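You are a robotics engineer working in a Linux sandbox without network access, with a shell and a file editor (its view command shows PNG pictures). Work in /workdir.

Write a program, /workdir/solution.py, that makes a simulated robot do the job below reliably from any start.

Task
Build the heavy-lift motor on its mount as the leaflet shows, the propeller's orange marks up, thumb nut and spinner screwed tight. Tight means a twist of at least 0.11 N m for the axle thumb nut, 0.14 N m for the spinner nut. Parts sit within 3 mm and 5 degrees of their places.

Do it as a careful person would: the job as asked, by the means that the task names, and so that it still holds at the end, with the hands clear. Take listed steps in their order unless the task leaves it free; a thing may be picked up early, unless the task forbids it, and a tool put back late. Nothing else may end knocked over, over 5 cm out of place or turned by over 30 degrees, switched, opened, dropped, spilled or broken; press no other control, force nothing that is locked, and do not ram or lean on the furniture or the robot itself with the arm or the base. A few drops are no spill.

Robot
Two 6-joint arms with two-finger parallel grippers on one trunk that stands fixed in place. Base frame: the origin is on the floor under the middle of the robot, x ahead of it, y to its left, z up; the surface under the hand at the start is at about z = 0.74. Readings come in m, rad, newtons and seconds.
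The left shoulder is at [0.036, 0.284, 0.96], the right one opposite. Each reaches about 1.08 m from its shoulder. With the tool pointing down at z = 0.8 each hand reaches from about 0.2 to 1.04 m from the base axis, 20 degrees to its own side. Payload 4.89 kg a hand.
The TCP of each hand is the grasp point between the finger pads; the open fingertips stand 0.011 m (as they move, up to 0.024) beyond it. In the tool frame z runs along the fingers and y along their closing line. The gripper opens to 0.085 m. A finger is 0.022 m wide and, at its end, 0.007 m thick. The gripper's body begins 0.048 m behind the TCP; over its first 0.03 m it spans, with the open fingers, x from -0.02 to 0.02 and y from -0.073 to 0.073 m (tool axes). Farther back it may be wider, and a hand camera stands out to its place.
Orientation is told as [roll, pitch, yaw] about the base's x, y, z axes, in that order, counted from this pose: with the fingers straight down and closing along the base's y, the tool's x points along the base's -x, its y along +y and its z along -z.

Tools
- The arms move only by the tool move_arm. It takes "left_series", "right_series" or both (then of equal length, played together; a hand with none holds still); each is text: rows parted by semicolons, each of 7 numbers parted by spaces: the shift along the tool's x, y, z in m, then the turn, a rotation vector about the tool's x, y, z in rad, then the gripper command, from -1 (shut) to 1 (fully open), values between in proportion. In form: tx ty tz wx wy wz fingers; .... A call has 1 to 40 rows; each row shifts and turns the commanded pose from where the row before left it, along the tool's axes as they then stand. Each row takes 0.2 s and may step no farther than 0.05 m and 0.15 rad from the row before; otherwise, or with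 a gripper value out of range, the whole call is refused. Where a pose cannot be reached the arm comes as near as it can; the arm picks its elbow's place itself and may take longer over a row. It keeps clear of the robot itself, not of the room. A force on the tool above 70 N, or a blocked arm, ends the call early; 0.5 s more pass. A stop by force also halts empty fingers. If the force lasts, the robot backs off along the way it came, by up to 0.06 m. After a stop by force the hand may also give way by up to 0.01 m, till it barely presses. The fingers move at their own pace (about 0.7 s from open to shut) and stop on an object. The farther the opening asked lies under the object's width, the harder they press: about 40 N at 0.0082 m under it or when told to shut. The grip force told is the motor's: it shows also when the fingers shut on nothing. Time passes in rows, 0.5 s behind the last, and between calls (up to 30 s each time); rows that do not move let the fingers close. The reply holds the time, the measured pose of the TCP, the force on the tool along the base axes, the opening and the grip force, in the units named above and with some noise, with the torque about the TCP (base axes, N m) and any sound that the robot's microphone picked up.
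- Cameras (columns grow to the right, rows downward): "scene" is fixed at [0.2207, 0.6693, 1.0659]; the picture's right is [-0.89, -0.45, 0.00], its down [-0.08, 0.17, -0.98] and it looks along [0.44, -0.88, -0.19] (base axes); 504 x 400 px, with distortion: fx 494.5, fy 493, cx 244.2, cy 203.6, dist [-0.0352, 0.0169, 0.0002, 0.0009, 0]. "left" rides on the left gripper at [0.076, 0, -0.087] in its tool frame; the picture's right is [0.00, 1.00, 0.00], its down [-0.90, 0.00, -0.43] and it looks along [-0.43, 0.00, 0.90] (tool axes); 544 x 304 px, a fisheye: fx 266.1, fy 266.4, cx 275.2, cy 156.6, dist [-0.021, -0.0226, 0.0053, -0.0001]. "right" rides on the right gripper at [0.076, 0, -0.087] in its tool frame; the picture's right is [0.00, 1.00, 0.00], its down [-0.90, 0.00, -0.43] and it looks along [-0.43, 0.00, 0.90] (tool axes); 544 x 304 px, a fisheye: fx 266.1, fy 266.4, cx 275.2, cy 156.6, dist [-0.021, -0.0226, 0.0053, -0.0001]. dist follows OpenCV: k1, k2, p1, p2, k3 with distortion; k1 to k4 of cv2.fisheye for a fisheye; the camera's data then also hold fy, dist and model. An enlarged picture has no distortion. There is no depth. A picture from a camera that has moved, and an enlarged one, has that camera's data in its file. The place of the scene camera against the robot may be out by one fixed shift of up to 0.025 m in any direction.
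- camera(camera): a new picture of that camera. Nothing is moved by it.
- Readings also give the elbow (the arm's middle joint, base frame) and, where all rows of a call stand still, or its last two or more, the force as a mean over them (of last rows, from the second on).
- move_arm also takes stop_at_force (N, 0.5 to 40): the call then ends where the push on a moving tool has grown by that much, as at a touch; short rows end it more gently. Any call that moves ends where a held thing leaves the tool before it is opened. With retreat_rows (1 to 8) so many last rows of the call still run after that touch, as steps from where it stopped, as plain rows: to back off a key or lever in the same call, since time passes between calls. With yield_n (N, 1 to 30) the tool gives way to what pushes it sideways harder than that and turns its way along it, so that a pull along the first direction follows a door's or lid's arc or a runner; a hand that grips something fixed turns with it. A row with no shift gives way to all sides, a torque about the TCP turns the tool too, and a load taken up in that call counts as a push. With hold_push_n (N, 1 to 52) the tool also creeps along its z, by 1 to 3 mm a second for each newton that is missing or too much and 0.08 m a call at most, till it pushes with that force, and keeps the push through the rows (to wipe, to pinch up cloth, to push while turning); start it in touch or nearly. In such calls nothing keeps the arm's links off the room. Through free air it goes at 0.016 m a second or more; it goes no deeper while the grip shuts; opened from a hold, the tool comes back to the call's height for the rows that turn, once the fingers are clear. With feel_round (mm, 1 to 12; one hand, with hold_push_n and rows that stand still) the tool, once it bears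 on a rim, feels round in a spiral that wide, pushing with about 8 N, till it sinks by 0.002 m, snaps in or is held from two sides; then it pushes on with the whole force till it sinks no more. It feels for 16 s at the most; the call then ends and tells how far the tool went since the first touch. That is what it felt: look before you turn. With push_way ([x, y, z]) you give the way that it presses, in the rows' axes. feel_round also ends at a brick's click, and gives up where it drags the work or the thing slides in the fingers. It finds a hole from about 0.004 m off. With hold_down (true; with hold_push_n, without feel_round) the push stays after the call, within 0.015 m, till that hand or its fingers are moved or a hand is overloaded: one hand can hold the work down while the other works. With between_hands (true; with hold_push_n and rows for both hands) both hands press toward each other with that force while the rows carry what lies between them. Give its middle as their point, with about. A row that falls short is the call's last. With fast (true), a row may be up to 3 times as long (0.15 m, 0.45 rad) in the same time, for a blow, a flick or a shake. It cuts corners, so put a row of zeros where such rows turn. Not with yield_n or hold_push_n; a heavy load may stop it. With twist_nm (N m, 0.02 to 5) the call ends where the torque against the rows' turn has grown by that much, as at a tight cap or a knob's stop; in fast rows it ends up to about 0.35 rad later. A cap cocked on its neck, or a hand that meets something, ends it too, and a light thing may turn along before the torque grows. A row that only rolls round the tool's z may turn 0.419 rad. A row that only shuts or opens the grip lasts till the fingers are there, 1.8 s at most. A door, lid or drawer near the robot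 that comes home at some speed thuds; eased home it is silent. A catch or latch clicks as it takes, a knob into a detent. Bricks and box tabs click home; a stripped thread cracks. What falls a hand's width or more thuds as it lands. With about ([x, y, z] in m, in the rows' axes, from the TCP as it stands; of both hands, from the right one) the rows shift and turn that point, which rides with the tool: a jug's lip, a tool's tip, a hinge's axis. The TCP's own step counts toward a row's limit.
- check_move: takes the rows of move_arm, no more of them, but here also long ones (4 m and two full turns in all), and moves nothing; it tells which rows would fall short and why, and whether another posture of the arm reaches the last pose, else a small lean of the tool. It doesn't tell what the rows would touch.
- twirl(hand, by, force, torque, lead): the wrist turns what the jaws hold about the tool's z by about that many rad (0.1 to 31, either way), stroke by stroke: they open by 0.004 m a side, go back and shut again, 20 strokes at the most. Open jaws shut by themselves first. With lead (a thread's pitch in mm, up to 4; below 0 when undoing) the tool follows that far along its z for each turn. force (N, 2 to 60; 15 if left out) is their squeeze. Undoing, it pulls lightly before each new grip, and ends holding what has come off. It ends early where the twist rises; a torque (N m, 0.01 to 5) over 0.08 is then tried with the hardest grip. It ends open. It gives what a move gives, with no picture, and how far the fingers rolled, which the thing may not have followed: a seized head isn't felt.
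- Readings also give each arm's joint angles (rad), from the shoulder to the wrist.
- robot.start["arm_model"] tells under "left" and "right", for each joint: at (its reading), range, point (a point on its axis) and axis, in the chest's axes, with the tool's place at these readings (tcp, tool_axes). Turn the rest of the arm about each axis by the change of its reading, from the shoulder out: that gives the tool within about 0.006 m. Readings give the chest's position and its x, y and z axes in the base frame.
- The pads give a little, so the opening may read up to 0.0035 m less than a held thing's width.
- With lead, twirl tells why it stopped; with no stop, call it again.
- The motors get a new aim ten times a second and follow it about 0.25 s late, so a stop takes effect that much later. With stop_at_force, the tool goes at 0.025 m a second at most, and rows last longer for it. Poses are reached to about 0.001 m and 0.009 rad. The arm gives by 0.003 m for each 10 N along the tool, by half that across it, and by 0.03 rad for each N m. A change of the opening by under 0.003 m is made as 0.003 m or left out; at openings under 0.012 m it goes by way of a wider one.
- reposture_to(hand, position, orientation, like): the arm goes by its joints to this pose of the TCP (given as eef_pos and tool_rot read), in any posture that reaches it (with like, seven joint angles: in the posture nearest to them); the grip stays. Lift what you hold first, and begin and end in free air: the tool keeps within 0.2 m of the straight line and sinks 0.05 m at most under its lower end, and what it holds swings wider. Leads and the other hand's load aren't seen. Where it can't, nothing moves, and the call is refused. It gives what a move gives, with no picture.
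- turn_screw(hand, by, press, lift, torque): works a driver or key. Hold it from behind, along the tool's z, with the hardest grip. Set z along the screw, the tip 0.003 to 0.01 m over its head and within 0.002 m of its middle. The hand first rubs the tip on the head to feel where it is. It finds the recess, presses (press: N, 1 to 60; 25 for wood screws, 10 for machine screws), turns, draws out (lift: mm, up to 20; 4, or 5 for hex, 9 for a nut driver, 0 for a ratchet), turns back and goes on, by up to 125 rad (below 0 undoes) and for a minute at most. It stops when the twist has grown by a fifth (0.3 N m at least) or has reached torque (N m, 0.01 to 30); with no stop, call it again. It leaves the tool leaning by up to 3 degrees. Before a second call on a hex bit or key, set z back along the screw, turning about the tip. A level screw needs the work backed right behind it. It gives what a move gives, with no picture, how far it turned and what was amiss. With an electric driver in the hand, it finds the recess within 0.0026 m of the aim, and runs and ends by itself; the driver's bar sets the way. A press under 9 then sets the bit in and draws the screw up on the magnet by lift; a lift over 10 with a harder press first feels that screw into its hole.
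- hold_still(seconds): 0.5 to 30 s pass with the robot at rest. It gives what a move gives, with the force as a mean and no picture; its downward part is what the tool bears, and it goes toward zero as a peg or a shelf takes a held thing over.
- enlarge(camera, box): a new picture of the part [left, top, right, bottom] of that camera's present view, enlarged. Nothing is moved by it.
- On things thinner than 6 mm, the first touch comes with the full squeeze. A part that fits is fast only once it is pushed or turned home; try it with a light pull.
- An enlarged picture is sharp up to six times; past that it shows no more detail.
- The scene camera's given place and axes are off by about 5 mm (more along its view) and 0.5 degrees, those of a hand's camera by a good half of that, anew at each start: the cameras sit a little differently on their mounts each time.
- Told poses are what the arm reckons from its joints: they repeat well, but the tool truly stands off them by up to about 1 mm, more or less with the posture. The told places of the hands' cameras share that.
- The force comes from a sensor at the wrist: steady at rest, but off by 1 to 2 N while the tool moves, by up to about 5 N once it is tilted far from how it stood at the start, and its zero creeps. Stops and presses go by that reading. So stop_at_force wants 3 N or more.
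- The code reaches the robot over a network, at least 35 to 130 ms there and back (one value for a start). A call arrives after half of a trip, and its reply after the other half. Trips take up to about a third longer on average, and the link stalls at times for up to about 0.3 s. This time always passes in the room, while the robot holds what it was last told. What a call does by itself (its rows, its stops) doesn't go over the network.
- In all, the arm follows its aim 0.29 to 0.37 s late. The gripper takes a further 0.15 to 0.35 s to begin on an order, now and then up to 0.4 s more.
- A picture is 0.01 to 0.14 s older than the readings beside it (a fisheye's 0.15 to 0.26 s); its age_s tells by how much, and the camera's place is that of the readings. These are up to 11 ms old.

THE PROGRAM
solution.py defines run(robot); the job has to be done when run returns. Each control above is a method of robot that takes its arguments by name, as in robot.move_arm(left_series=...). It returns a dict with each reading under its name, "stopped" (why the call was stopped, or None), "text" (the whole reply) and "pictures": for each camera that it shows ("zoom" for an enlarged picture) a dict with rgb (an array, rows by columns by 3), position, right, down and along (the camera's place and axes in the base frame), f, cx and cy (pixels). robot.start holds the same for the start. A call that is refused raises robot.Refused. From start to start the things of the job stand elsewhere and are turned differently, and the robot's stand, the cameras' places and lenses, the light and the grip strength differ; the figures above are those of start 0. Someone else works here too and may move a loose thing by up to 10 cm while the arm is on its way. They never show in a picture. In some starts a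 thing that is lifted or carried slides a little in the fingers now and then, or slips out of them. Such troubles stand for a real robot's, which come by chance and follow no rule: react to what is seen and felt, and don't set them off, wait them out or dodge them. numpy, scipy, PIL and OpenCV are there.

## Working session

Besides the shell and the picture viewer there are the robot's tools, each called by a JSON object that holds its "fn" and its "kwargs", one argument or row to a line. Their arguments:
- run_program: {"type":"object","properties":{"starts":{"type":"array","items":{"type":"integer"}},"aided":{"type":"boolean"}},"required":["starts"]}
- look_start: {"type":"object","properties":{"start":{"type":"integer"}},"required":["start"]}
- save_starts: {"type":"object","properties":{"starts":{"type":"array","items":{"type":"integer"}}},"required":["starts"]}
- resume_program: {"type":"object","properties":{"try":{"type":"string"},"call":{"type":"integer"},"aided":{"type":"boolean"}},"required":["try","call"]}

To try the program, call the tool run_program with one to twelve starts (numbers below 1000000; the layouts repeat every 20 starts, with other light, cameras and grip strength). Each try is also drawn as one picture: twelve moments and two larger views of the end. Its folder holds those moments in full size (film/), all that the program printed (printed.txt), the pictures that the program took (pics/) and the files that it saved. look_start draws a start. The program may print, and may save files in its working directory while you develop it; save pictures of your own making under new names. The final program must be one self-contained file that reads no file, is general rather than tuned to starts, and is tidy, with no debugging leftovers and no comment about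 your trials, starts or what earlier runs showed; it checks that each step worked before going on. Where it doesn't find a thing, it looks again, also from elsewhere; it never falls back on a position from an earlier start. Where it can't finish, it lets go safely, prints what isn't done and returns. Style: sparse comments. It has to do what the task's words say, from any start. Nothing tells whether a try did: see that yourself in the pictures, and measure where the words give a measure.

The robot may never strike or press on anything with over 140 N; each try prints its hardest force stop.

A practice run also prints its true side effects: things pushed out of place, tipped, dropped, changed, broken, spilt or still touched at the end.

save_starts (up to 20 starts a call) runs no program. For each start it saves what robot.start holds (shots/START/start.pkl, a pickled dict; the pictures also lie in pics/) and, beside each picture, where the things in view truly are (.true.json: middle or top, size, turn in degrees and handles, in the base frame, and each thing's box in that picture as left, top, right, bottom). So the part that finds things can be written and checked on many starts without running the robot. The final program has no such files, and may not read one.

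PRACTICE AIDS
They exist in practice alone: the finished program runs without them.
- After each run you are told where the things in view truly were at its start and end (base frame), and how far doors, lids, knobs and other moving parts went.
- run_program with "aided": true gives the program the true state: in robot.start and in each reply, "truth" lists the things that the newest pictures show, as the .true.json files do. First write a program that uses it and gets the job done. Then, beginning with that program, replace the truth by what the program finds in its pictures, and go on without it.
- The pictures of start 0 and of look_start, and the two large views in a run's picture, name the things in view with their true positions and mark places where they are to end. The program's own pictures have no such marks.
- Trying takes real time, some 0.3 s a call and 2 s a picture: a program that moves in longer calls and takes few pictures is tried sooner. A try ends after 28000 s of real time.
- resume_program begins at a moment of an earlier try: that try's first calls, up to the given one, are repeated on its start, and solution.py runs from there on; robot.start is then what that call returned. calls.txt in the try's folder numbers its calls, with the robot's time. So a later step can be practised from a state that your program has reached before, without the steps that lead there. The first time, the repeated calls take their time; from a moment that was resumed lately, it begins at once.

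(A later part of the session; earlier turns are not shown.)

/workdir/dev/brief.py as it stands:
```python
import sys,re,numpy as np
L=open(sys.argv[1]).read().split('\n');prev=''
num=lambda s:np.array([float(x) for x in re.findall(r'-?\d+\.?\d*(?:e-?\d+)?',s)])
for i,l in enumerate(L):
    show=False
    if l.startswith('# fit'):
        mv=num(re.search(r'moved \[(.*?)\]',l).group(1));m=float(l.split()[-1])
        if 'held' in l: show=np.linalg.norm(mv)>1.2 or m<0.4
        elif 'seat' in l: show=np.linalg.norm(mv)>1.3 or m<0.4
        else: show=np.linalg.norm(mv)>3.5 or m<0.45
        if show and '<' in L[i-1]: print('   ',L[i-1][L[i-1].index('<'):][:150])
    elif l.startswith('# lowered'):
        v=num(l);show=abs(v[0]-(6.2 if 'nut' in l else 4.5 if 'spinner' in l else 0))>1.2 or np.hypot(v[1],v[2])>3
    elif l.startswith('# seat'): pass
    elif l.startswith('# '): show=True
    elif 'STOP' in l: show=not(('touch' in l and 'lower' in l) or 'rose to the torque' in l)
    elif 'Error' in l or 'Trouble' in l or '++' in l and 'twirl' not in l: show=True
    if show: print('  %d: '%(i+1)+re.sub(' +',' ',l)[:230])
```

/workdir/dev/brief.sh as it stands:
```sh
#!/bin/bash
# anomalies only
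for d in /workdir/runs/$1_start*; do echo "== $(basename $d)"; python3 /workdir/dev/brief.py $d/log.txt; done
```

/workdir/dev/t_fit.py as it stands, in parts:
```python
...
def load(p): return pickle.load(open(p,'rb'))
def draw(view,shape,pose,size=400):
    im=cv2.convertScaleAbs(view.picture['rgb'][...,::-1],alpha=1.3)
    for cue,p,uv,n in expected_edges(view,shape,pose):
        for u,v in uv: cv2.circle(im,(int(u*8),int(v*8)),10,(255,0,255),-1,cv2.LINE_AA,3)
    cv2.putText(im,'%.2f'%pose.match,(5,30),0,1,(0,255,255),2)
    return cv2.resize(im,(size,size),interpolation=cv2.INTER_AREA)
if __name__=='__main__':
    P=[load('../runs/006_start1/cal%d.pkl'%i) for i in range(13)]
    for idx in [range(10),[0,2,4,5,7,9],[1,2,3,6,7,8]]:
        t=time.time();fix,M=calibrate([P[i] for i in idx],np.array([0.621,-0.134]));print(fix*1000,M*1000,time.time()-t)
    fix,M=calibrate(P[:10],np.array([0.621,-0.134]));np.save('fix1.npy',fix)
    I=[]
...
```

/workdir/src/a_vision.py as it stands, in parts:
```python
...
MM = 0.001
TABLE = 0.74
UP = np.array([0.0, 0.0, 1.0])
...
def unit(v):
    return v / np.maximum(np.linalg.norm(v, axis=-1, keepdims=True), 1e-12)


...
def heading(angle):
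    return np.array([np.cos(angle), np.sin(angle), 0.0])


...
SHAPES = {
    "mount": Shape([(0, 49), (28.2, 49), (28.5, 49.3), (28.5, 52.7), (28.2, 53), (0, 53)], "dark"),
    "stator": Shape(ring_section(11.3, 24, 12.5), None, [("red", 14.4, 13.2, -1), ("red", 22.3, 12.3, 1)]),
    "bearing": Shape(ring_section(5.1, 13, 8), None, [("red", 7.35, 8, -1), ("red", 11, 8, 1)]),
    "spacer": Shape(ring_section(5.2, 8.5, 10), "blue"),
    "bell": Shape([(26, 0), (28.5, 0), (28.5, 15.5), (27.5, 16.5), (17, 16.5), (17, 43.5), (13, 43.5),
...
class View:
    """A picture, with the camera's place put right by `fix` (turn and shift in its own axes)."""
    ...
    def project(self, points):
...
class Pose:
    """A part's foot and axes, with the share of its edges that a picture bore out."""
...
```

```bash
cd /workdir; dev/brief.sh 016
```

```text
== 016_start23
    <bearing [0.476,0.107,0.744] z[0.74,0.748] y173.0 tilt 0>
  122: # fit bearing grasp moved [10.5 3.4 0. ] at [0.5449 0.0944 0.74 ] tilt 0.0 match 0.00
  180: 148 move_ l fetch>grasp t289.9 [0.661,0.0935,0.7907] [-0.007,-0.002,-0.002] F[-0.1,-0.1,0.2] T0.0 gap 0.0372 0.1 STOP stopped in row 7 (left hand): touch
  263: # real time 968.2987637519836
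== 016_start24
    <propeller [0.675,0.021,0.841] z[0.837,0.845] y-90.0 tilt 0>
  216: # fit propeller check_seat moved [-0.1 0.5 -1.6] at [0.6747 0.0204 0.8354] tilt 0.0 match 0.46
    <nut [0.676,0.02,0.903] z[0.885,0.922] y-104.0 tilt 0>
  231: # fit spinner held_pose moved [-0.7 -0.1 0.2] at [0.6747 0.0191 0.8851] tilt 0.6 match 0.38
  250: # real time 792.7733814716339
== 016_start25
  152: 126 move_ r lower>travel t235.6 [0.5359,-0.2156,0.9141] [0.002,0.0,-0.002] F[0.3,0.3,-0.4] T0.02 gap 0.0 29.8 STOP stopped in row 7 (right hand): the held thing left the tool; the commanded pose is now the measured one
  153: # TROUBLE the right hand was stopped: stopped in row 7 (right hand): the held thing left the tool; the command
  162: # fit bell grasp moved [ 4.7 1.2 -0. ] at [ 0.5122 -0.4289 0.74 ] tilt 0.0 match 0.20
  167: # fit bell grasp moved [ 3.7 8.5 -0. ] at [ 0.5105 -0.4226 0.74 ] tilt 0.0 match 0.18
  172: # fit bell grasp moved [ 5. -2.1 -0. ] at [ 0.512 -0.4327 0.74 ] tilt 0.0 match 0.17
  192: # fit bell grasp moved [-1.3 8.7 0. ] at [ 0.5043 -0.4222 0.74 ] tilt 0.0 match 0.18
  197: # fit bell grasp moved [ 4.4 7.4 -0. ] at [ 0.511 -0.423 0.74 ] tilt 0.0 match 0.21
  202: # fit bell grasp moved [2.5 8.7 0. ] at [ 0.5089 -0.4218 0.74 ] tilt 0.0 match 0.17
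  222: # fit bell grasp moved [-1.6 8.6 0. ] at [ 0.5045 -0.4222 0.74 ] tilt 0.0 match 0.19
  227: # fit bell grasp moved [ 3.6 7.7 -0. ] at [ 0.5105 -0.423 0.74 ] tilt 0.0 match 0.15
  228: # TROUBLE the rotor bell could not be taken up
  233: # fit bell grasp moved [ 4.4 1.2 -0. ] at [ 0.5116 -0.4293 0.74 ] tilt 0.0 match 0.18
  238: # fit bell grasp moved [ 3. 7.3 -0. ] at [ 0.5103 -0.4231 0.74 ] tilt 0.0 match 0.12
  243: # fit bell grasp moved [ 2.5 8.8 -0. ] at [ 0.5096 -0.4219 0.74 ] tilt 0.0 match 0.19
  263: # fit bell grasp moved [-2.4 8.4 -0. ] at [ 0.5038 -0.4222 0.74 ] tilt 0.0 match 0.20
  268: # fit bell grasp moved [ 5.3 7.4 -0. ] at [ 0.512 -0.4231 0.74 ] tilt 0.0 match 0.26
  273: # fit bell grasp moved [ 5.7 -0.5 -0. ] at [ 0.5128 -0.4309 0.74 ] tilt 0.0 match 0.17
  293: # fit bell grasp moved [-1.2 8.2 -0. ] at [ 0.5044 -0.4219 0.74 ] tilt 0.0 match 0.20
  298: # fit bell grasp moved [ 4.3 7.7 -0. ] at [ 0.511 -0.4229 0.74 ] tilt 0.0 match 0.18
  299: # TROUBLE the rotor bell could not be taken up
  300: # real time 440.57885479927063
== 016_start26
    <bearing [0.63,0.209,0.744] z[0.74,0.748] y-124.0 tilt 0>
  75: # fit bearing grasp moved [-8.8 -7.7 -0. ] at [0.6866 0.2054 0.74 ] tilt 0.0 match 0.00
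    <propeller [0.676,-0.03,0.888] z[0.883,0.893] y91.0 tilt 0>
  217: # fit propeller held_pose moved [-0.2 3.5 0.2] at [ 0.6759 -0.0259 0.8837] tilt 1.0 match 0.19
  259: # real time 940.2436537742615
== 016_start27
  87: # lowered lower bearing -1.3 [-0.5 0.9 3.3]
  106: 92 move_ r lower>travel t180.6 [0.6307,-0.0985,0.8926] [-0.002,0.003,0.005] F[-0.7,0.0,-0.2] T-0.01 gap 0.0 35.7 STOP stopped in row 5 (right hand): the held thing left the tool; the commanded pose is now the measured one ++ heard
  107: # TROUBLE the right hand was stopped: stopped in row 5 (right hand): the held thing left the tool; the command
    <nut [0.822,-0.247,0.759] z[0.74,0.777] y-98.0 tilt 0>
  240: # fit spinner grasp moved [ 0.1 -1.1 -0. ] at [ 0.8226 -0.2485 0.74 ] tilt 0.0 match 0.44
  265: # real time 986.7640602588654
== 016_start28
  81: 73 move_ l lower>travel t133.5 [0.6425,0.2182,0.8333] [0.0,-0.002,0.0] F[0.1,-0.6,-1.4] T0.01 gap 0.0 21.2 STOP stopped in row 4 (left hand): the held thing left the tool; the commanded pose is now the measured one
  82: # TROUBLE the left hand was stopped: stopped in row 4 (left hand): the held thing left the tool; the commanded
    <nut [0.725,-0.029,0.88] z[0.867,0.893] y-166.0 tilt 1>
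  196: # fit nut held_pose moved [-3.7 -0.2 -0.4] at [ 0.7217 -0.0292 0.8726] tilt 1.1 match 0.57
  200: # lowered thumb nut 12.5 [-0.8 -0.4 -1.1]
  201: 164 twirl l _run_module_as_main>screw t312.8 [0.7248,-0.0302,0.8928] [0.002,-0.002,0.004] F[-0.4,-0.6,-0.9] T0.02 gap 0.0 24.2 STOP the grip shut on nothing ++ fingers rolled: 3.142 | strokes: 2
    <nut [0.725,-0.03,0.856] z[0.844,0.869] y15.0 tilt 0>
  206: # fit nut check_seat moved [-0.1 -0.2 6.2] at [ 0.7245 -0.0302 0.8442] tilt 0.0 match 0.81
    <propeller [0.725,-0.029,0.841] z[0.837,0.845] y91.0 tilt 0>
  230: # fit propeller check_seat moved [-0.1 0.6 0.9] at [ 0.7246 -0.0285 0.8379] tilt 0.0 match 0.39
    <bell [0.725,-0.029,0.823] z[0.795,0.852] y170.0 tilt 0> <propeller [0.725,-0.029,0.842] z[0.838,0.846] y91.0 tilt 0> <nut [0.725,-0.03,0.854] z[0.841
  260: # fit spinner check_seat moved [0.1 0.4 1.8] at [ 0.7248 -0.0287 0.8468] tilt 0.0 match 0.79
  264: # real time 712.8346967697144
== 016_start29
  58: 56 move_ l lower>travel t109.9 [0.767,0.0054,0.8724] [0.002,-0.002,-0.174] F[0.0,-0.1,-0.8] T0.0 gap 0.0115 2.4 STOP stopped in row 7 (left hand): the held thing left the tool; the commanded pose is now the measured one
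  59: # TROUBLE the left hand was stopped: stopped in row 7 (left hand): the held thing left the tool; the commanded
    <propeller [0.675,-0.03,0.89] z[0.885,0.894] y-90.0 tilt 0>
  223: # fit propeller held_pose moved [0.1 3.4 0.2] at [ 0.6745 -0.0262 0.8859] tilt 0.7 match 0.17
  266: # real time 825.092925786972
== 016_start30
    <bell [0.624,-0.03,0.895] z[0.867,0.924] y-7.0 tilt 0>
  157: # fit bell held_pose moved [ 1.7 -0. -0.4] at [ 0.6255 -0.0288 0.8663] tilt 1.0 match 0.57
    <propeller [0.625,-0.029,0.889] z[0.884,0.894] y-88.0 tilt 1>
  211: # fit propeller held_pose moved [0.1 2.7 0.3] at [ 0.6239 -0.0242 0.8852] tilt 0.4 match 0.19
    <bell [0.625,-0.03,0.822] z[0.793,0.85] y-7.0 tilt 0> <propeller [0.625,-0.031,0.841] z[0.837,0.845] y-89.0 tilt 0>
  219: # fit propeller check_seat moved [-0. -0.3 -1.3] at [ 0.6242 -0.0293 0.8357] tilt 0.0 match 0.36
  255: # real time 703.7704892158508
== 016_start31
    <propeller [0.624,0.019,0.891] z[0.885,0.897] y90.0 tilt 1>
  208: # fit propeller held_pose moved [0.1 7.5 0.5] at [0.6238 0.0265 0.8875] tilt 1.7 match 0.18
    <nut [0.54,0.068,0.759] z[0.74,0.777] y121.0 tilt 0>
  228: # fit spinner grasp moved [ 0.2 -0.6 -0. ] at [0.5396 0.0676 0.74 ] tilt 0.0 match 0.42
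    <nut [0.625,0.02,0.904] z[0.885,0.922] y121.0 tilt 0>
  232: # fit spinner held_pose moved [-0.7 0.2 0.5] at [0.6242 0.0197 0.8861] tilt 0.8 match 0.38
  250: # real time 803.8660116195679
== 016_start32
    <bell [0.625,-0.08,0.892] z[0.864,0.921] y-169.0 tilt 0>
  158: # fit bell held_pose moved [-3.6 -0.1 -1.2] at [ 0.6216 -0.0797 0.8667] tilt 0.5 match 0.33
  161: # lowered rotor bell 4.1 [0.2 0.5 0.6]
  257: # real time 922.5895817279816
```

```bash
cd /workdir
for s in 25 27 28 29; do echo == $s; grep -A6 "left the tool" runs/016_start$s/log.txt | grep -v TROUBLE | sed -E 's/.*(\+\+.*)/\1/' | grep -E "<|\+\+" | cut -c1-260 | head -3; done; grep -o "<bell[^>]*>" runs/016_start25/log.txt | head; grep -n "set_gap" runs/016_start{23,24,25,26,27,28,29,30,31,32}/log.txt | grep -E "gap 0.04[78][0-9]* [1-9]" | sed -E 's/:.*gap / /' | tr '\n' ' '
```

```text
== 25
127 camer r _run_module_as_main>look <bell [0.509,-0.388,0.771] z[0.734,0.807] y-70.0 tilt 166>
130 camer r plan>look <bell [0.506,-0.414,0.762] z[0.716,0.808] y-41.0 tilt 112>
== 27
++ heard: thud
93 camer r _run_module_as_main>look <spacer [0.579,-0.119,0.745] z[0.74,0.75] y16.0 tilt 0>
== 28
74 camer l _run_module_as_main>look <bearing [0.642,0.218,0.744] z[0.74,0.748] y-13.0 tilt 0>
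== 29
57 camer l _run_module_as_main>look <stator [0.762,0.01,0.747] z[0.74,0.754] y111.0 tilt 0>
<bell [0.537,-0.216,0.769] z[0.74,0.797] y57.0 tilt 0>
<bell [0.509,-0.388,0.771] z[0.734,0.807] y-70.0 tilt 166>
<bell [0.506,-0.414,0.762] z[0.716,0.808] y-41.0 tilt 112>
runs/016_start23/log.txt 0.0472 22.1 runs/016_start24/log.txt 0.0473 31.7 runs/016_start25/log.txt 0.0473 41.1 runs/016_start26/log.txt 0.048 36.3 runs/016_start27/log.txt 0.048 43.8 runs/016_start28/log.txt 0.0473 29.9 runs/016_start29/log.txt 0.0477 28.3 runs/016_start29/log.txt 0.0481 28.1 runs/016_start30/log.txt 0.0481 32.7 runs/016_start31/log.txt 0.0472 29.6 runs/016_start32/log.txt 0.0481 35.1 
```

```bash
cd /workdir/dev && cat > fv.py <<'EOF'
from t_fit import *
import glob
def view_of(f):
    v=View(f['picture'],np.zeros(6),f['gain']);v.eye,v.axes=f['eye'],f['axes'];return v
def fits(pat):
    for d in sorted(glob.glob('../runs/'+pat)):
        for f in load(d+'/fits.pkl'):
            f['run']=d.split('/')[-1];yield f
def sheet(I,cols=5,name='v.png'):
    while len(I)%cols: I.append(I[0]*0)
    cv2.imwrite(name,np.vstack([np.hstack(I[i:i+cols]) for i in range(0,len(I),cols)]))
if __name__=='__main__':
    I=[]
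    for run,kind,who,k in [('016_start25','bell','grasp',2),('016_start25','bell','grasp',3),('016_start31','propeller','grasp',0),('016_start31','propeller','held',0),('016_start30','propeller','check',0),
       ('016_start24','propeller','check',0),('016_start30','bell','held',0),('016_start32','bell','held',0),('016_start28','nut','held',0),('016_start31','spinner','grasp',1),('016_start31','spinner','held',0),('016_start31','spinner','check',0)]:
        f=[f for f in fits(run) if f['kind']==kind and who in f['who']][k]
        I.append(draw(view_of(f),SHAPES[kind],Pose(*f['out']),330))
    sheet(I,4)
EOF
python3 fv.py
```

```text
(no output)
```

View /workdir/dev/v.png

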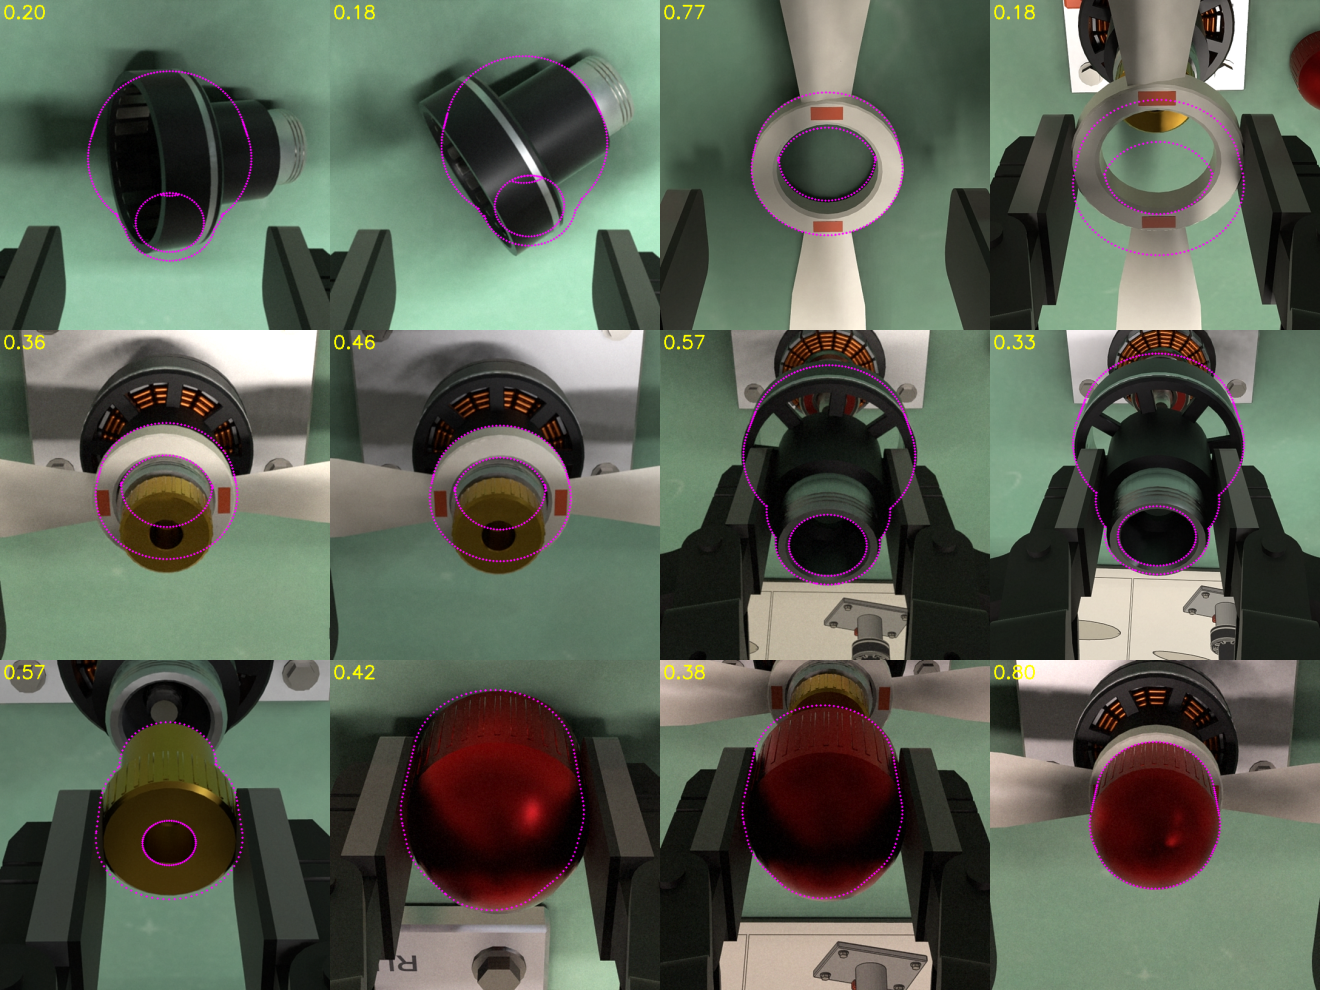

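```bash
cd /workdir
cd dev && cat > geo3.py <<'EOF'
from fv import *
def rect(v,o,a,b,ra,rb,s):
    A,B=np.meshgrid(np.arange(*ra,1/s),np.arange(rb[1],rb[0],-1/s));X=o+(A.reshape(-1,1)*a+B.reshape(-1,1)*b)*MM
    im=cv2.remap(cv2.convertScaleAbs(v.picture['rgb'][...,::-1],alpha=1.3),v.project(X).astype(np.float32).reshape(*A.shape,2),None,cv2.INTER_CUBIC);ov=im.copy()
    st=10 if s<8 else 5
    for k in range(-100,130,st):
        y=int((rb[1]-k)*s);x=int((k-ra[0])*s)
        cv2.line(ov,(0,y),(2000,y),(0,255,255),1);cv2.line(ov,(x,0),(x,2000),(0,255,255),1)
        for m in(im,ov):cv2.putText(m,str(k),(2,y-2),0,.4,(0,0,255),1);cv2.putText(m,str(k),(x+2,12),0,.4,(0,0,255),1)
    return cv2.resize(cv2.addWeighted(im,.75,ov,.25,0),(600,600))
if __name__=='__main__':
    fix=np.load('fix1.npy');M=np.array([0.62491,-0.13036,TABLE]);X,Y=np.eye(3)[:2]
    P=[View(load('../runs/006_start1/cal%d.pkl'%i),fix) for i in range(13)]
    for v in P: print((v.eye-M).round(3),end=' ')
    f=[f for f in fits('016_start31') if f['kind']=='propeller'][0];v=view_of(f);T=[t for t in f['truth'] if 'prop' in t['name']][0];a=np.radians(T['yaw'])
    I=[rect(P[2],M+UP*.008,X,Y,(-70,70),(-70,70),600/140),rect(P[0],M,X,UP,(-70,70),(-10,130),600/140),rect(P[10],M,unit(np.cross(M-P[10].eye,UP)),UP,(-70,70),(-10,130),600/140),
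       rect(v,f['out'][0]+UP*.008,heading(a),heading(a+np.pi/2),(-25,25),(-25,25),12)]
    sheet(I,2)
EOF
python3 geo3.py
```

```text
[0.   0.07 0.32] [-0.05  0.05  0.32] [-0.08 -0.    0.32] [-0.06 -0.06  0.32] [-0.   -0.08  0.32] [-0.   -0.08  0.23] [-0.06 -0.06  0.23] [-0.08 -0.    0.23] [-0.06  0.05  0.23] [0.   0.07 0.23] [-0.2  -0.    0.15] [-0.14 -0.15  0.15] [-0.01 -0.    0.28] 
```

View /workdir/dev/v.png

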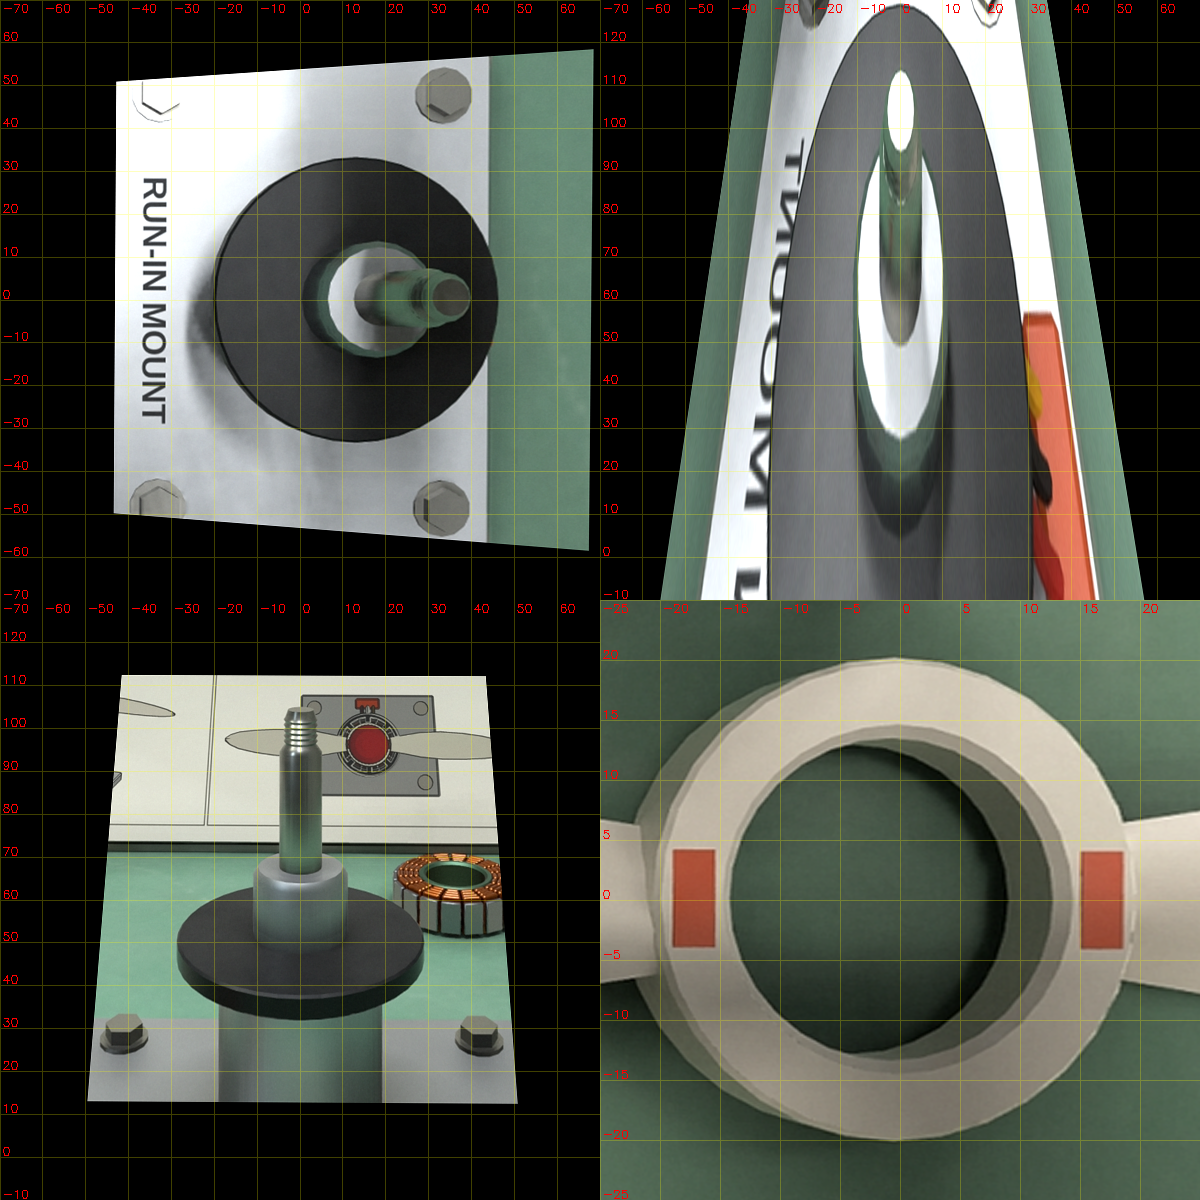

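```bash
cd /workdir; ls; wc -l src/*.py; cat build.sh
```

```text
__pycache__
build.sh
dev
pics
runs
shots
solution.py
src
start0
  306 src/a_vision.py
  208 src/b_table.py
  142 src/c_hand.py
  313 src/d_job.py
   73 src/z_dbg.py
   11 src/z_survey.py
 1053 total
#!/bin/bash
cd /workdir
cat src/a_vision.py src/b_table.py src/c_hand.py src/d_job.py > solution.py
for f in "$@"; do cat src/z_$f.py >> solution.py; done
python3 -m py_compile solution.py
```

```bash
cd /workdir; cat src/a_vision.py
```

```text
"""Builds the heavy-lift motor on its mount, in the order of the leaflet."""
from dataclasses import dataclass, field
from functools import cached_property

import cv2
import numpy as np
from scipy import ndimage
from scipy.optimize import least_squares
from scipy.spatial.transform import Rotation

MM = 0.001
TABLE = 0.74
UP = np.array([0.0, 0.0, 1.0])
TABLE_COLOUR = np.array([110, 140, 118], np.float32)


def rot(vector):
    return Rotation.from_rotvec(vector).as_matrix()


def unit(v):
    return v / np.maximum(np.linalg.norm(v, axis=-1, keepdims=True), 1e-12)


def wrap(angle, period=2 * np.pi):
    return (angle + period / 2) % period - period / 2


def heading(angle):
    return np.array([np.cos(angle), np.sin(angle), 0.0])


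# ---------------------------------------------------------------- shapes

@dataclass
class Shape:
    """A turned part, in mm: its half section, and the edges that it shows in a picture."""
    section: list
    outline: str = None
    rings: tuple = ()  # (cue, radius, height, +1 if the cue is stronger inside)
    solid: np.ndarray = field(init=False)

    def __post_init__(self):
        self.section = np.array(self.section, float)
        self.radius, self.height = self.section.max(0) * MM
        self.solid = np.zeros((1200, 400), np.uint8)
        cv2.fillPoly(self.solid, [np.round(self.section * 10).astype(np.int32)], 1)

    def blocks(self, points, ways, steps):
        p = (points[:, None] + steps[None, :, None] * ways[:, None]) * 10
        r, z = np.hypot(p[..., 0], p[..., 1]).round().astype(int), p[..., 2].round().astype(int)
        inside = (r < 400) & (z >= 0) & (z < 1200)
        return (inside & (self.solid[z.clip(0, 1199), r.clip(0, 399)] > 0)).any(1)

    def contour(self, eye):
        """Points, tangents and normals where the surface turns away from the eye."""
        sides = unit(np.roll(self.section, -1, 0) - self.section)
        normals = np.c_[sides[:, 1], -sides[:, 0]]
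        found = []
        for i, (r, z) in enumerate(self.section):
            if r > 0:
                out = circle(int(5 * r) + 20)
                points = out * r + UP * z
                a, b = (out * n[0] + UP * n[1] for n in (normals[i - 1], normals[i]))
                fa, fb = (((eye - points) * n).sum(1) for n in (a, b))
                normal = unit(a * abs(fb)[:, None] + b * abs(fa)[:, None])
                found.append(np.c_[points, np.cross(UP, out), normal][fa * fb < 0])
            nr, nz = normals[i]
            cos = (r + nz * (z - eye[2]) / nr) / np.hypot(*eye[:2]) if abs(nr) > 0.05 else 2
            length = np.linalg.norm(self.section[(i + 1) % len(sides)] - (r, z))
            for sign in (-1, 1) if abs(cos) < 1 else ():
                out = heading(np.arctan2(eye[1], eye[0]) + sign * np.arccos(cos))
                along = out * sides[i, 0] + UP * sides[i, 1]
                for s in np.arange(0.7, length, 1.4):
                    found.append(np.r_[out * r + UP * z + along * s, along, out * nr + UP * nz][None])
        found = np.vstack(found)
        beside = found[:, :3] + 0.3 * found[:, 6:]
        return found[~self.blocks(beside, unit(eye - beside), np.arange(-70, 70, 0.7))]

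    def edges(self, eye):
        """Visible edges as (cue, rows of point, tangent, way in which the cue falls), in m."""
        eye = eye / MM
        found = [(self.outline, self.contour(eye))] if self.outline else []
        for cue, r, z, sign in self.rings:
            out = circle(72)
            points = out * r + UP * z
            hidden = self.blocks(points, unit(eye - points), np.arange(2.5, 70, 0.7))
            found.append((cue, np.c_[points, np.cross(UP, out), out * sign][~hidden]))
        return [(cue, np.c_[e[:, :3] * MM, e[:, 3:]]) for cue, e in found if len(e)]


def circle(count):
    a = np.linspace(0, 2 * np.pi, count, endpoint=False)
    return np.c_[np.cos(a), np.sin(a), np.zeros(count)]


def ring_section(bore, radius, height, edge=0.5):
    return [(bore, 0), (radius - edge, 0), (radius, edge), (radius, height - edge),
            (radius - edge, height), (bore, height)]


SHAPES = {
    "mount": Shape([(0, 49), (28.2, 49), (28.5, 49.3), (28.5, 52.7), (28.2, 53), (0, 53)], "dark"),
    "stator": Shape(ring_section(11.3, 24, 12.5), None, [("red", 14.4, 13.2, -1), ("red", 22.3, 12.3, 1)]),
    "bearing": Shape(ring_section(5.1, 13, 8), None, [("red", 7.35, 8, -1), ("red", 11, 8, 1)]),
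    "spacer": Shape(ring_section(5.2, 8.5, 10), "blue"),
    "bell": Shape([(26, 0), (28.5, 0), (28.5, 15.5), (27.5, 16.5), (17, 16.5), (17, 43.5), (13, 43.5),
                   (13, 56), (12, 57), (10.4, 57), (9.7, 56.3), (9.7, 44), (6, 44), (6, 41), (13.3, 41),
                   (13.3, 15), (26, 15)], "plain", [("dark", 9.7, 56.3, 1)]),
    "nut": Shape([(4.2, 0), (8.5, 0), (9, 0.5), (9, 15), (11, 15), (11.6, 15.6), (11.6, 24.7),
                  (10.8, 25.5), (4.2, 25.5)], "yellow", [("dark", 4.2, 25.5, 1)]),
    "propeller": Shape(ring_section(13.3, 20, 8), "white"),
    "spinner": Shape([(13.5, 0), (17, 0), (17.5, 0.5), (17.5, 19), (15.8, 25), (10.5, 32.5), (4, 36.2),
                      (0, 37), (0, 22), (13.5, 22)], "red"),
}


# ---------------------------------------------------------------- pictures

class View:
    """A picture, with the camera's place put right by `fix` (turn and shift in its own axes)."""

    def __init__(self, picture, fix, gain=1.0):
        self.picture, self.gain, self.cues = picture, gain, {}
        u, _, v = np.linalg.svd(np.c_[picture["right"], picture["down"], picture["along"]])
        self.axes = u @ v @ rot(fix[:3])
        self.eye = picture["position"] + u @ v @ fix[3:]

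    def project(self, points):
        p = self.picture
        x, y, z = ((np.atleast_2d(points) - self.eye) @ self.axes).T
        scale = 1 / np.maximum(z, 1e-6)
        if p.get("model") == "fisheye":
            r = np.maximum(np.hypot(x, y), 1e-9)
            t = np.arctan2(r, z)
            scale = t * np.polyval([*p["dist"][::-1], 1], np.minimum(t, 1.3) ** 2) / r
        return np.c_[p["cx"] + p["f"] * x * scale, p["cy"] + p.get("fy", p["f"]) * y * scale]

    def pixels_per_mm(self, point):
        return self.picture["f"] * MM / ((point - self.eye) @ self.axes[:, 2])

    def cue(self, name):
        if name not in self.cues:
            rgb = cv2.GaussianBlur(self.picture["rgb"].astype(np.float32), (0, 0), 1.0)
            self.cues[name] = colour_cue(rgb * np.float32(self.gain), name)
        return self.cues[name]


def colour_cue(rgb, name):
    r, g, b = np.moveaxis(rgb, -1, 0)
    total = r + g + b + 30
    if name == "red":
        return np.minimum((r - g) / total, 0.3)
    if name == "blue":
        return np.minimum((b - (r + g) / 2) / total, 0.3)
    if name == "yellow":
        return np.minimum((r - b) / total, 0.25)
    if name == "white":
        return np.sqrt(r / 255)
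    if name == "plain":
        return 2 * (r - g) / total - 0.5 * np.sqrt(total / 765)
    return -np.sqrt(total / 765)


def table_gain(picture):
    rgb = picture["rgb"].reshape(-1, 3).astype(np.float32)
    green = (rgb[:, 1] > 1.1 * rgb[:, 0]) & (rgb[:, 1] > rgb[:, 2]) & (rgb[:, 1] > 40)
    return TABLE_COLOUR / np.median(rgb[green], 0) if green.sum() > 500 else np.ones(3)


@dataclass
class Pose:
    """A part's foot and axes, with the share of its edges that a picture bore out."""
    foot: np.ndarray
    axes: np.ndarray = field(default_factory=lambda: np.eye(3))
    match: float = 0.0

    @property
    def axis(self):
        return self.axes[:, 2]

    @property
    def tilt(self):
        return np.arccos(np.clip(self.axis[2], -1, 1))

    def place(self, points):
        return self.foot + points @ self.axes.T


def expected_edges(view, shape, pose):
    """Yields (cue, points of the part, their pixels, picture normals)."""
    rows, columns = view.picture["rgb"].shape[:2]
    for cue, e in shape.edges((view.eye - pose.foot) @ pose.axes):
        uv, along, out = (view.project(pose.place(e[:, :3] + 1e-4 * d)) for d in (0, e[:, 3:6], e[:, 6:]))
        normal = unit((along - uv)[:, ::-1] * [1, -1])
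        normal *= np.sign((normal * (out - uv)).sum(1))[:, None]
        seen = ((uv > 3) & (uv < [columns - 4, rows - 4])).all(1)
        if seen.any():
            yield cue, e[seen, :3], uv[seen], normal[seen]


def measure_edges(view, shape, pose, width):
    """Seeks each expected edge within `width` mm across it: (points, pixels, normals, contrast)."""
    scale = view.pixels_per_mm(pose.foot)
    steps = np.arange(-width - 0.3, width + 0.3, 0.05)
    found = [(np.zeros((0, 3)), np.zeros((0, 2)), np.zeros((0, 2)), np.zeros(0))]
    for cue, points, uv, normal in expected_edges(view, shape, pose):
        line = uv[:, None] + scale * steps[None, :, None] * normal[:, None]
        values = ndimage.map_coordinates(view.cue(cue), [line[..., 1], line[..., 0]], order=1, mode="nearest")
        fall = -ndimage.gaussian_filter1d(values, 3, axis=1, order=1) / 0.05
        best = (fall * (1 - 0.4 * (steps / steps[0]) ** 2)).argmax(1)
        found.append((points, uv + scale * steps[best, None] * normal, normal, fall[np.arange(len(best)), best]))
    return [np.concatenate(column) for column in zip(*found)]


def best_shift(view, shape, pose, reach):
    """The shift across the view, up to `reach` mm, at which the part's edges fit best."""
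    scale = view.pixels_per_mm(pose.foot)
    steps = np.arange(-reach, reach + 0.1, 0.7)
    shifts = np.stack(np.meshgrid(steps, steps), -1).reshape(-1, 2)
    score = np.zeros(len(shifts))
    for cue, _, uv, normal in expected_edges(view, shape, pose):
        soft = cv2.GaussianBlur(view.cue(cue), (0, 0), 0.6 * scale)
        dv, du = (np.pad(d * scale, 1) for d in np.gradient(soft))
        at = (uv[None, ::2] + scale * shifts[:, None] + 1.5).astype(int)
        u, v = at[..., 0].clip(0, du.shape[1] - 1), at[..., 1].clip(0, du.shape[0] - 1)
        score += (-du[v, u] * normal[::2, 0] - dv[v, u] * normal[::2, 1]).clip(-0.02, 0.05).sum(1)
    return view.axes[:, :2] @ shifts[score.argmax()] * MM


def fit(view, shape, pose, freedom, reach=0):
    """Fits a part to a picture. `freedom` has a row (shift, turn) of usual size for each way it may be off."""
    freedom = np.array(freedom, float)
    middle = UP * shape.height / 2

    def moved(x):
        shift, turn = np.split(x @ freedom, 2)
        axes = rot(turn) @ pose.axes
        return Pose(pose.place(middle) + shift - axes @ middle, axes)

    def solve(x, points, pixels, normals, spread):
        def errors(x):
            off = view.project(moved(x).place(points)) - pixels
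            return np.r_[(off * normals).sum(1) / (scale * spread), x / np.sqrt(0.1 + 0.1 * spread)]
        return least_squares(errors, x, loss=robust(len(points))).x

    x = np.zeros(len(freedom))
    scale = view.pixels_per_mm(pose.foot)
    if reach:
        shift = best_shift(view, shape, pose, reach)
        edges = [(p, view.project(pose.place(p) + shift), n) for _, p, _, n in expected_edges(view, shape, pose)]
        if edges:
            x = solve(x, *map(np.concatenate, zip(*edges)), 0.3)
    for width in (2.0, 1.3, 0.8, 0.5):
        points, pixels, normals, contrast = measure_edges(view, shape, moved(x), width)
        clear = contrast > 0.025
        if clear.sum() < 12:
            return moved(x)
        x = solve(x, points[clear], pixels[clear], normals[clear], width / 4)
    result = moved(x)
    points, pixels, normals, contrast = measure_edges(view, shape, result, 1.5)
    off = ((view.project(result.place(points)) - pixels) * normals).sum(1) / scale
    result.match = ((abs(off) < 0.45) & (contrast > 0.04)).sum() / max(len(off), 40)
    return result


def robust(count):
    """Cauchy loss for the first `count` errors, plain squares for the others."""
    def loss(z):
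        rho = np.array([z, np.ones_like(z), np.zeros_like(z)])
        e = z[:count]
        rho[:, :count] = np.log1p(e), 1 / (1 + e), -1 / (1 + e) ** 2
        return rho
    return loss


def shifts(x, y, z):
    return [np.r_[row, 0, 0, 0] for row in np.diag([x, y, z]) * MM]


def turn_about(axis, angle):
    return [np.r_[0, 0, 0, np.asarray(axis) * angle]]


def calibrate(pictures, centre):
    """Finds the camera's error and the axle's place from pictures of the mount's dark disc."""
    disc, seen = SHAPES["mount"], []
    for picture in pictures:
        view = View(picture, np.zeros(6))
        pose = fit(view, disc, Pose(np.r_[centre, TABLE]), shifts(10, 10, 10), reach=14)
        if pose.match > 0.5:
            points, pixels, normals, contrast = measure_edges(view, disc, pose, 0.5)
            seen.append((picture, *(a[contrast > 0.04] for a in (points, pixels, normals))))
    if len(seen) < max(len(pictures) - 1, 4):
        return None

    def errors(x):
        rows = []
        for picture, points, pixels, normals in seen:
            view, foot = View(picture, x[:6]), np.r_[x[6:], TABLE]
            rows.append(((view.project(points + foot) - pixels) * normals).sum(1) / view.pixels_per_mm(foot))
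        return np.r_[np.concatenate(rows) / 0.3, x[:3] / 0.002, x[3:6] / 0.002]

    x = least_squares(errors, np.r_[np.zeros(6), centre], x_scale=MM).x
    result = least_squares(errors, x, x_scale=MM, loss=robust(len(errors(x)) - 6))
    return (result.x[:6], result.x[6:]) if np.median(abs(result.fun)) < 1 else None
```

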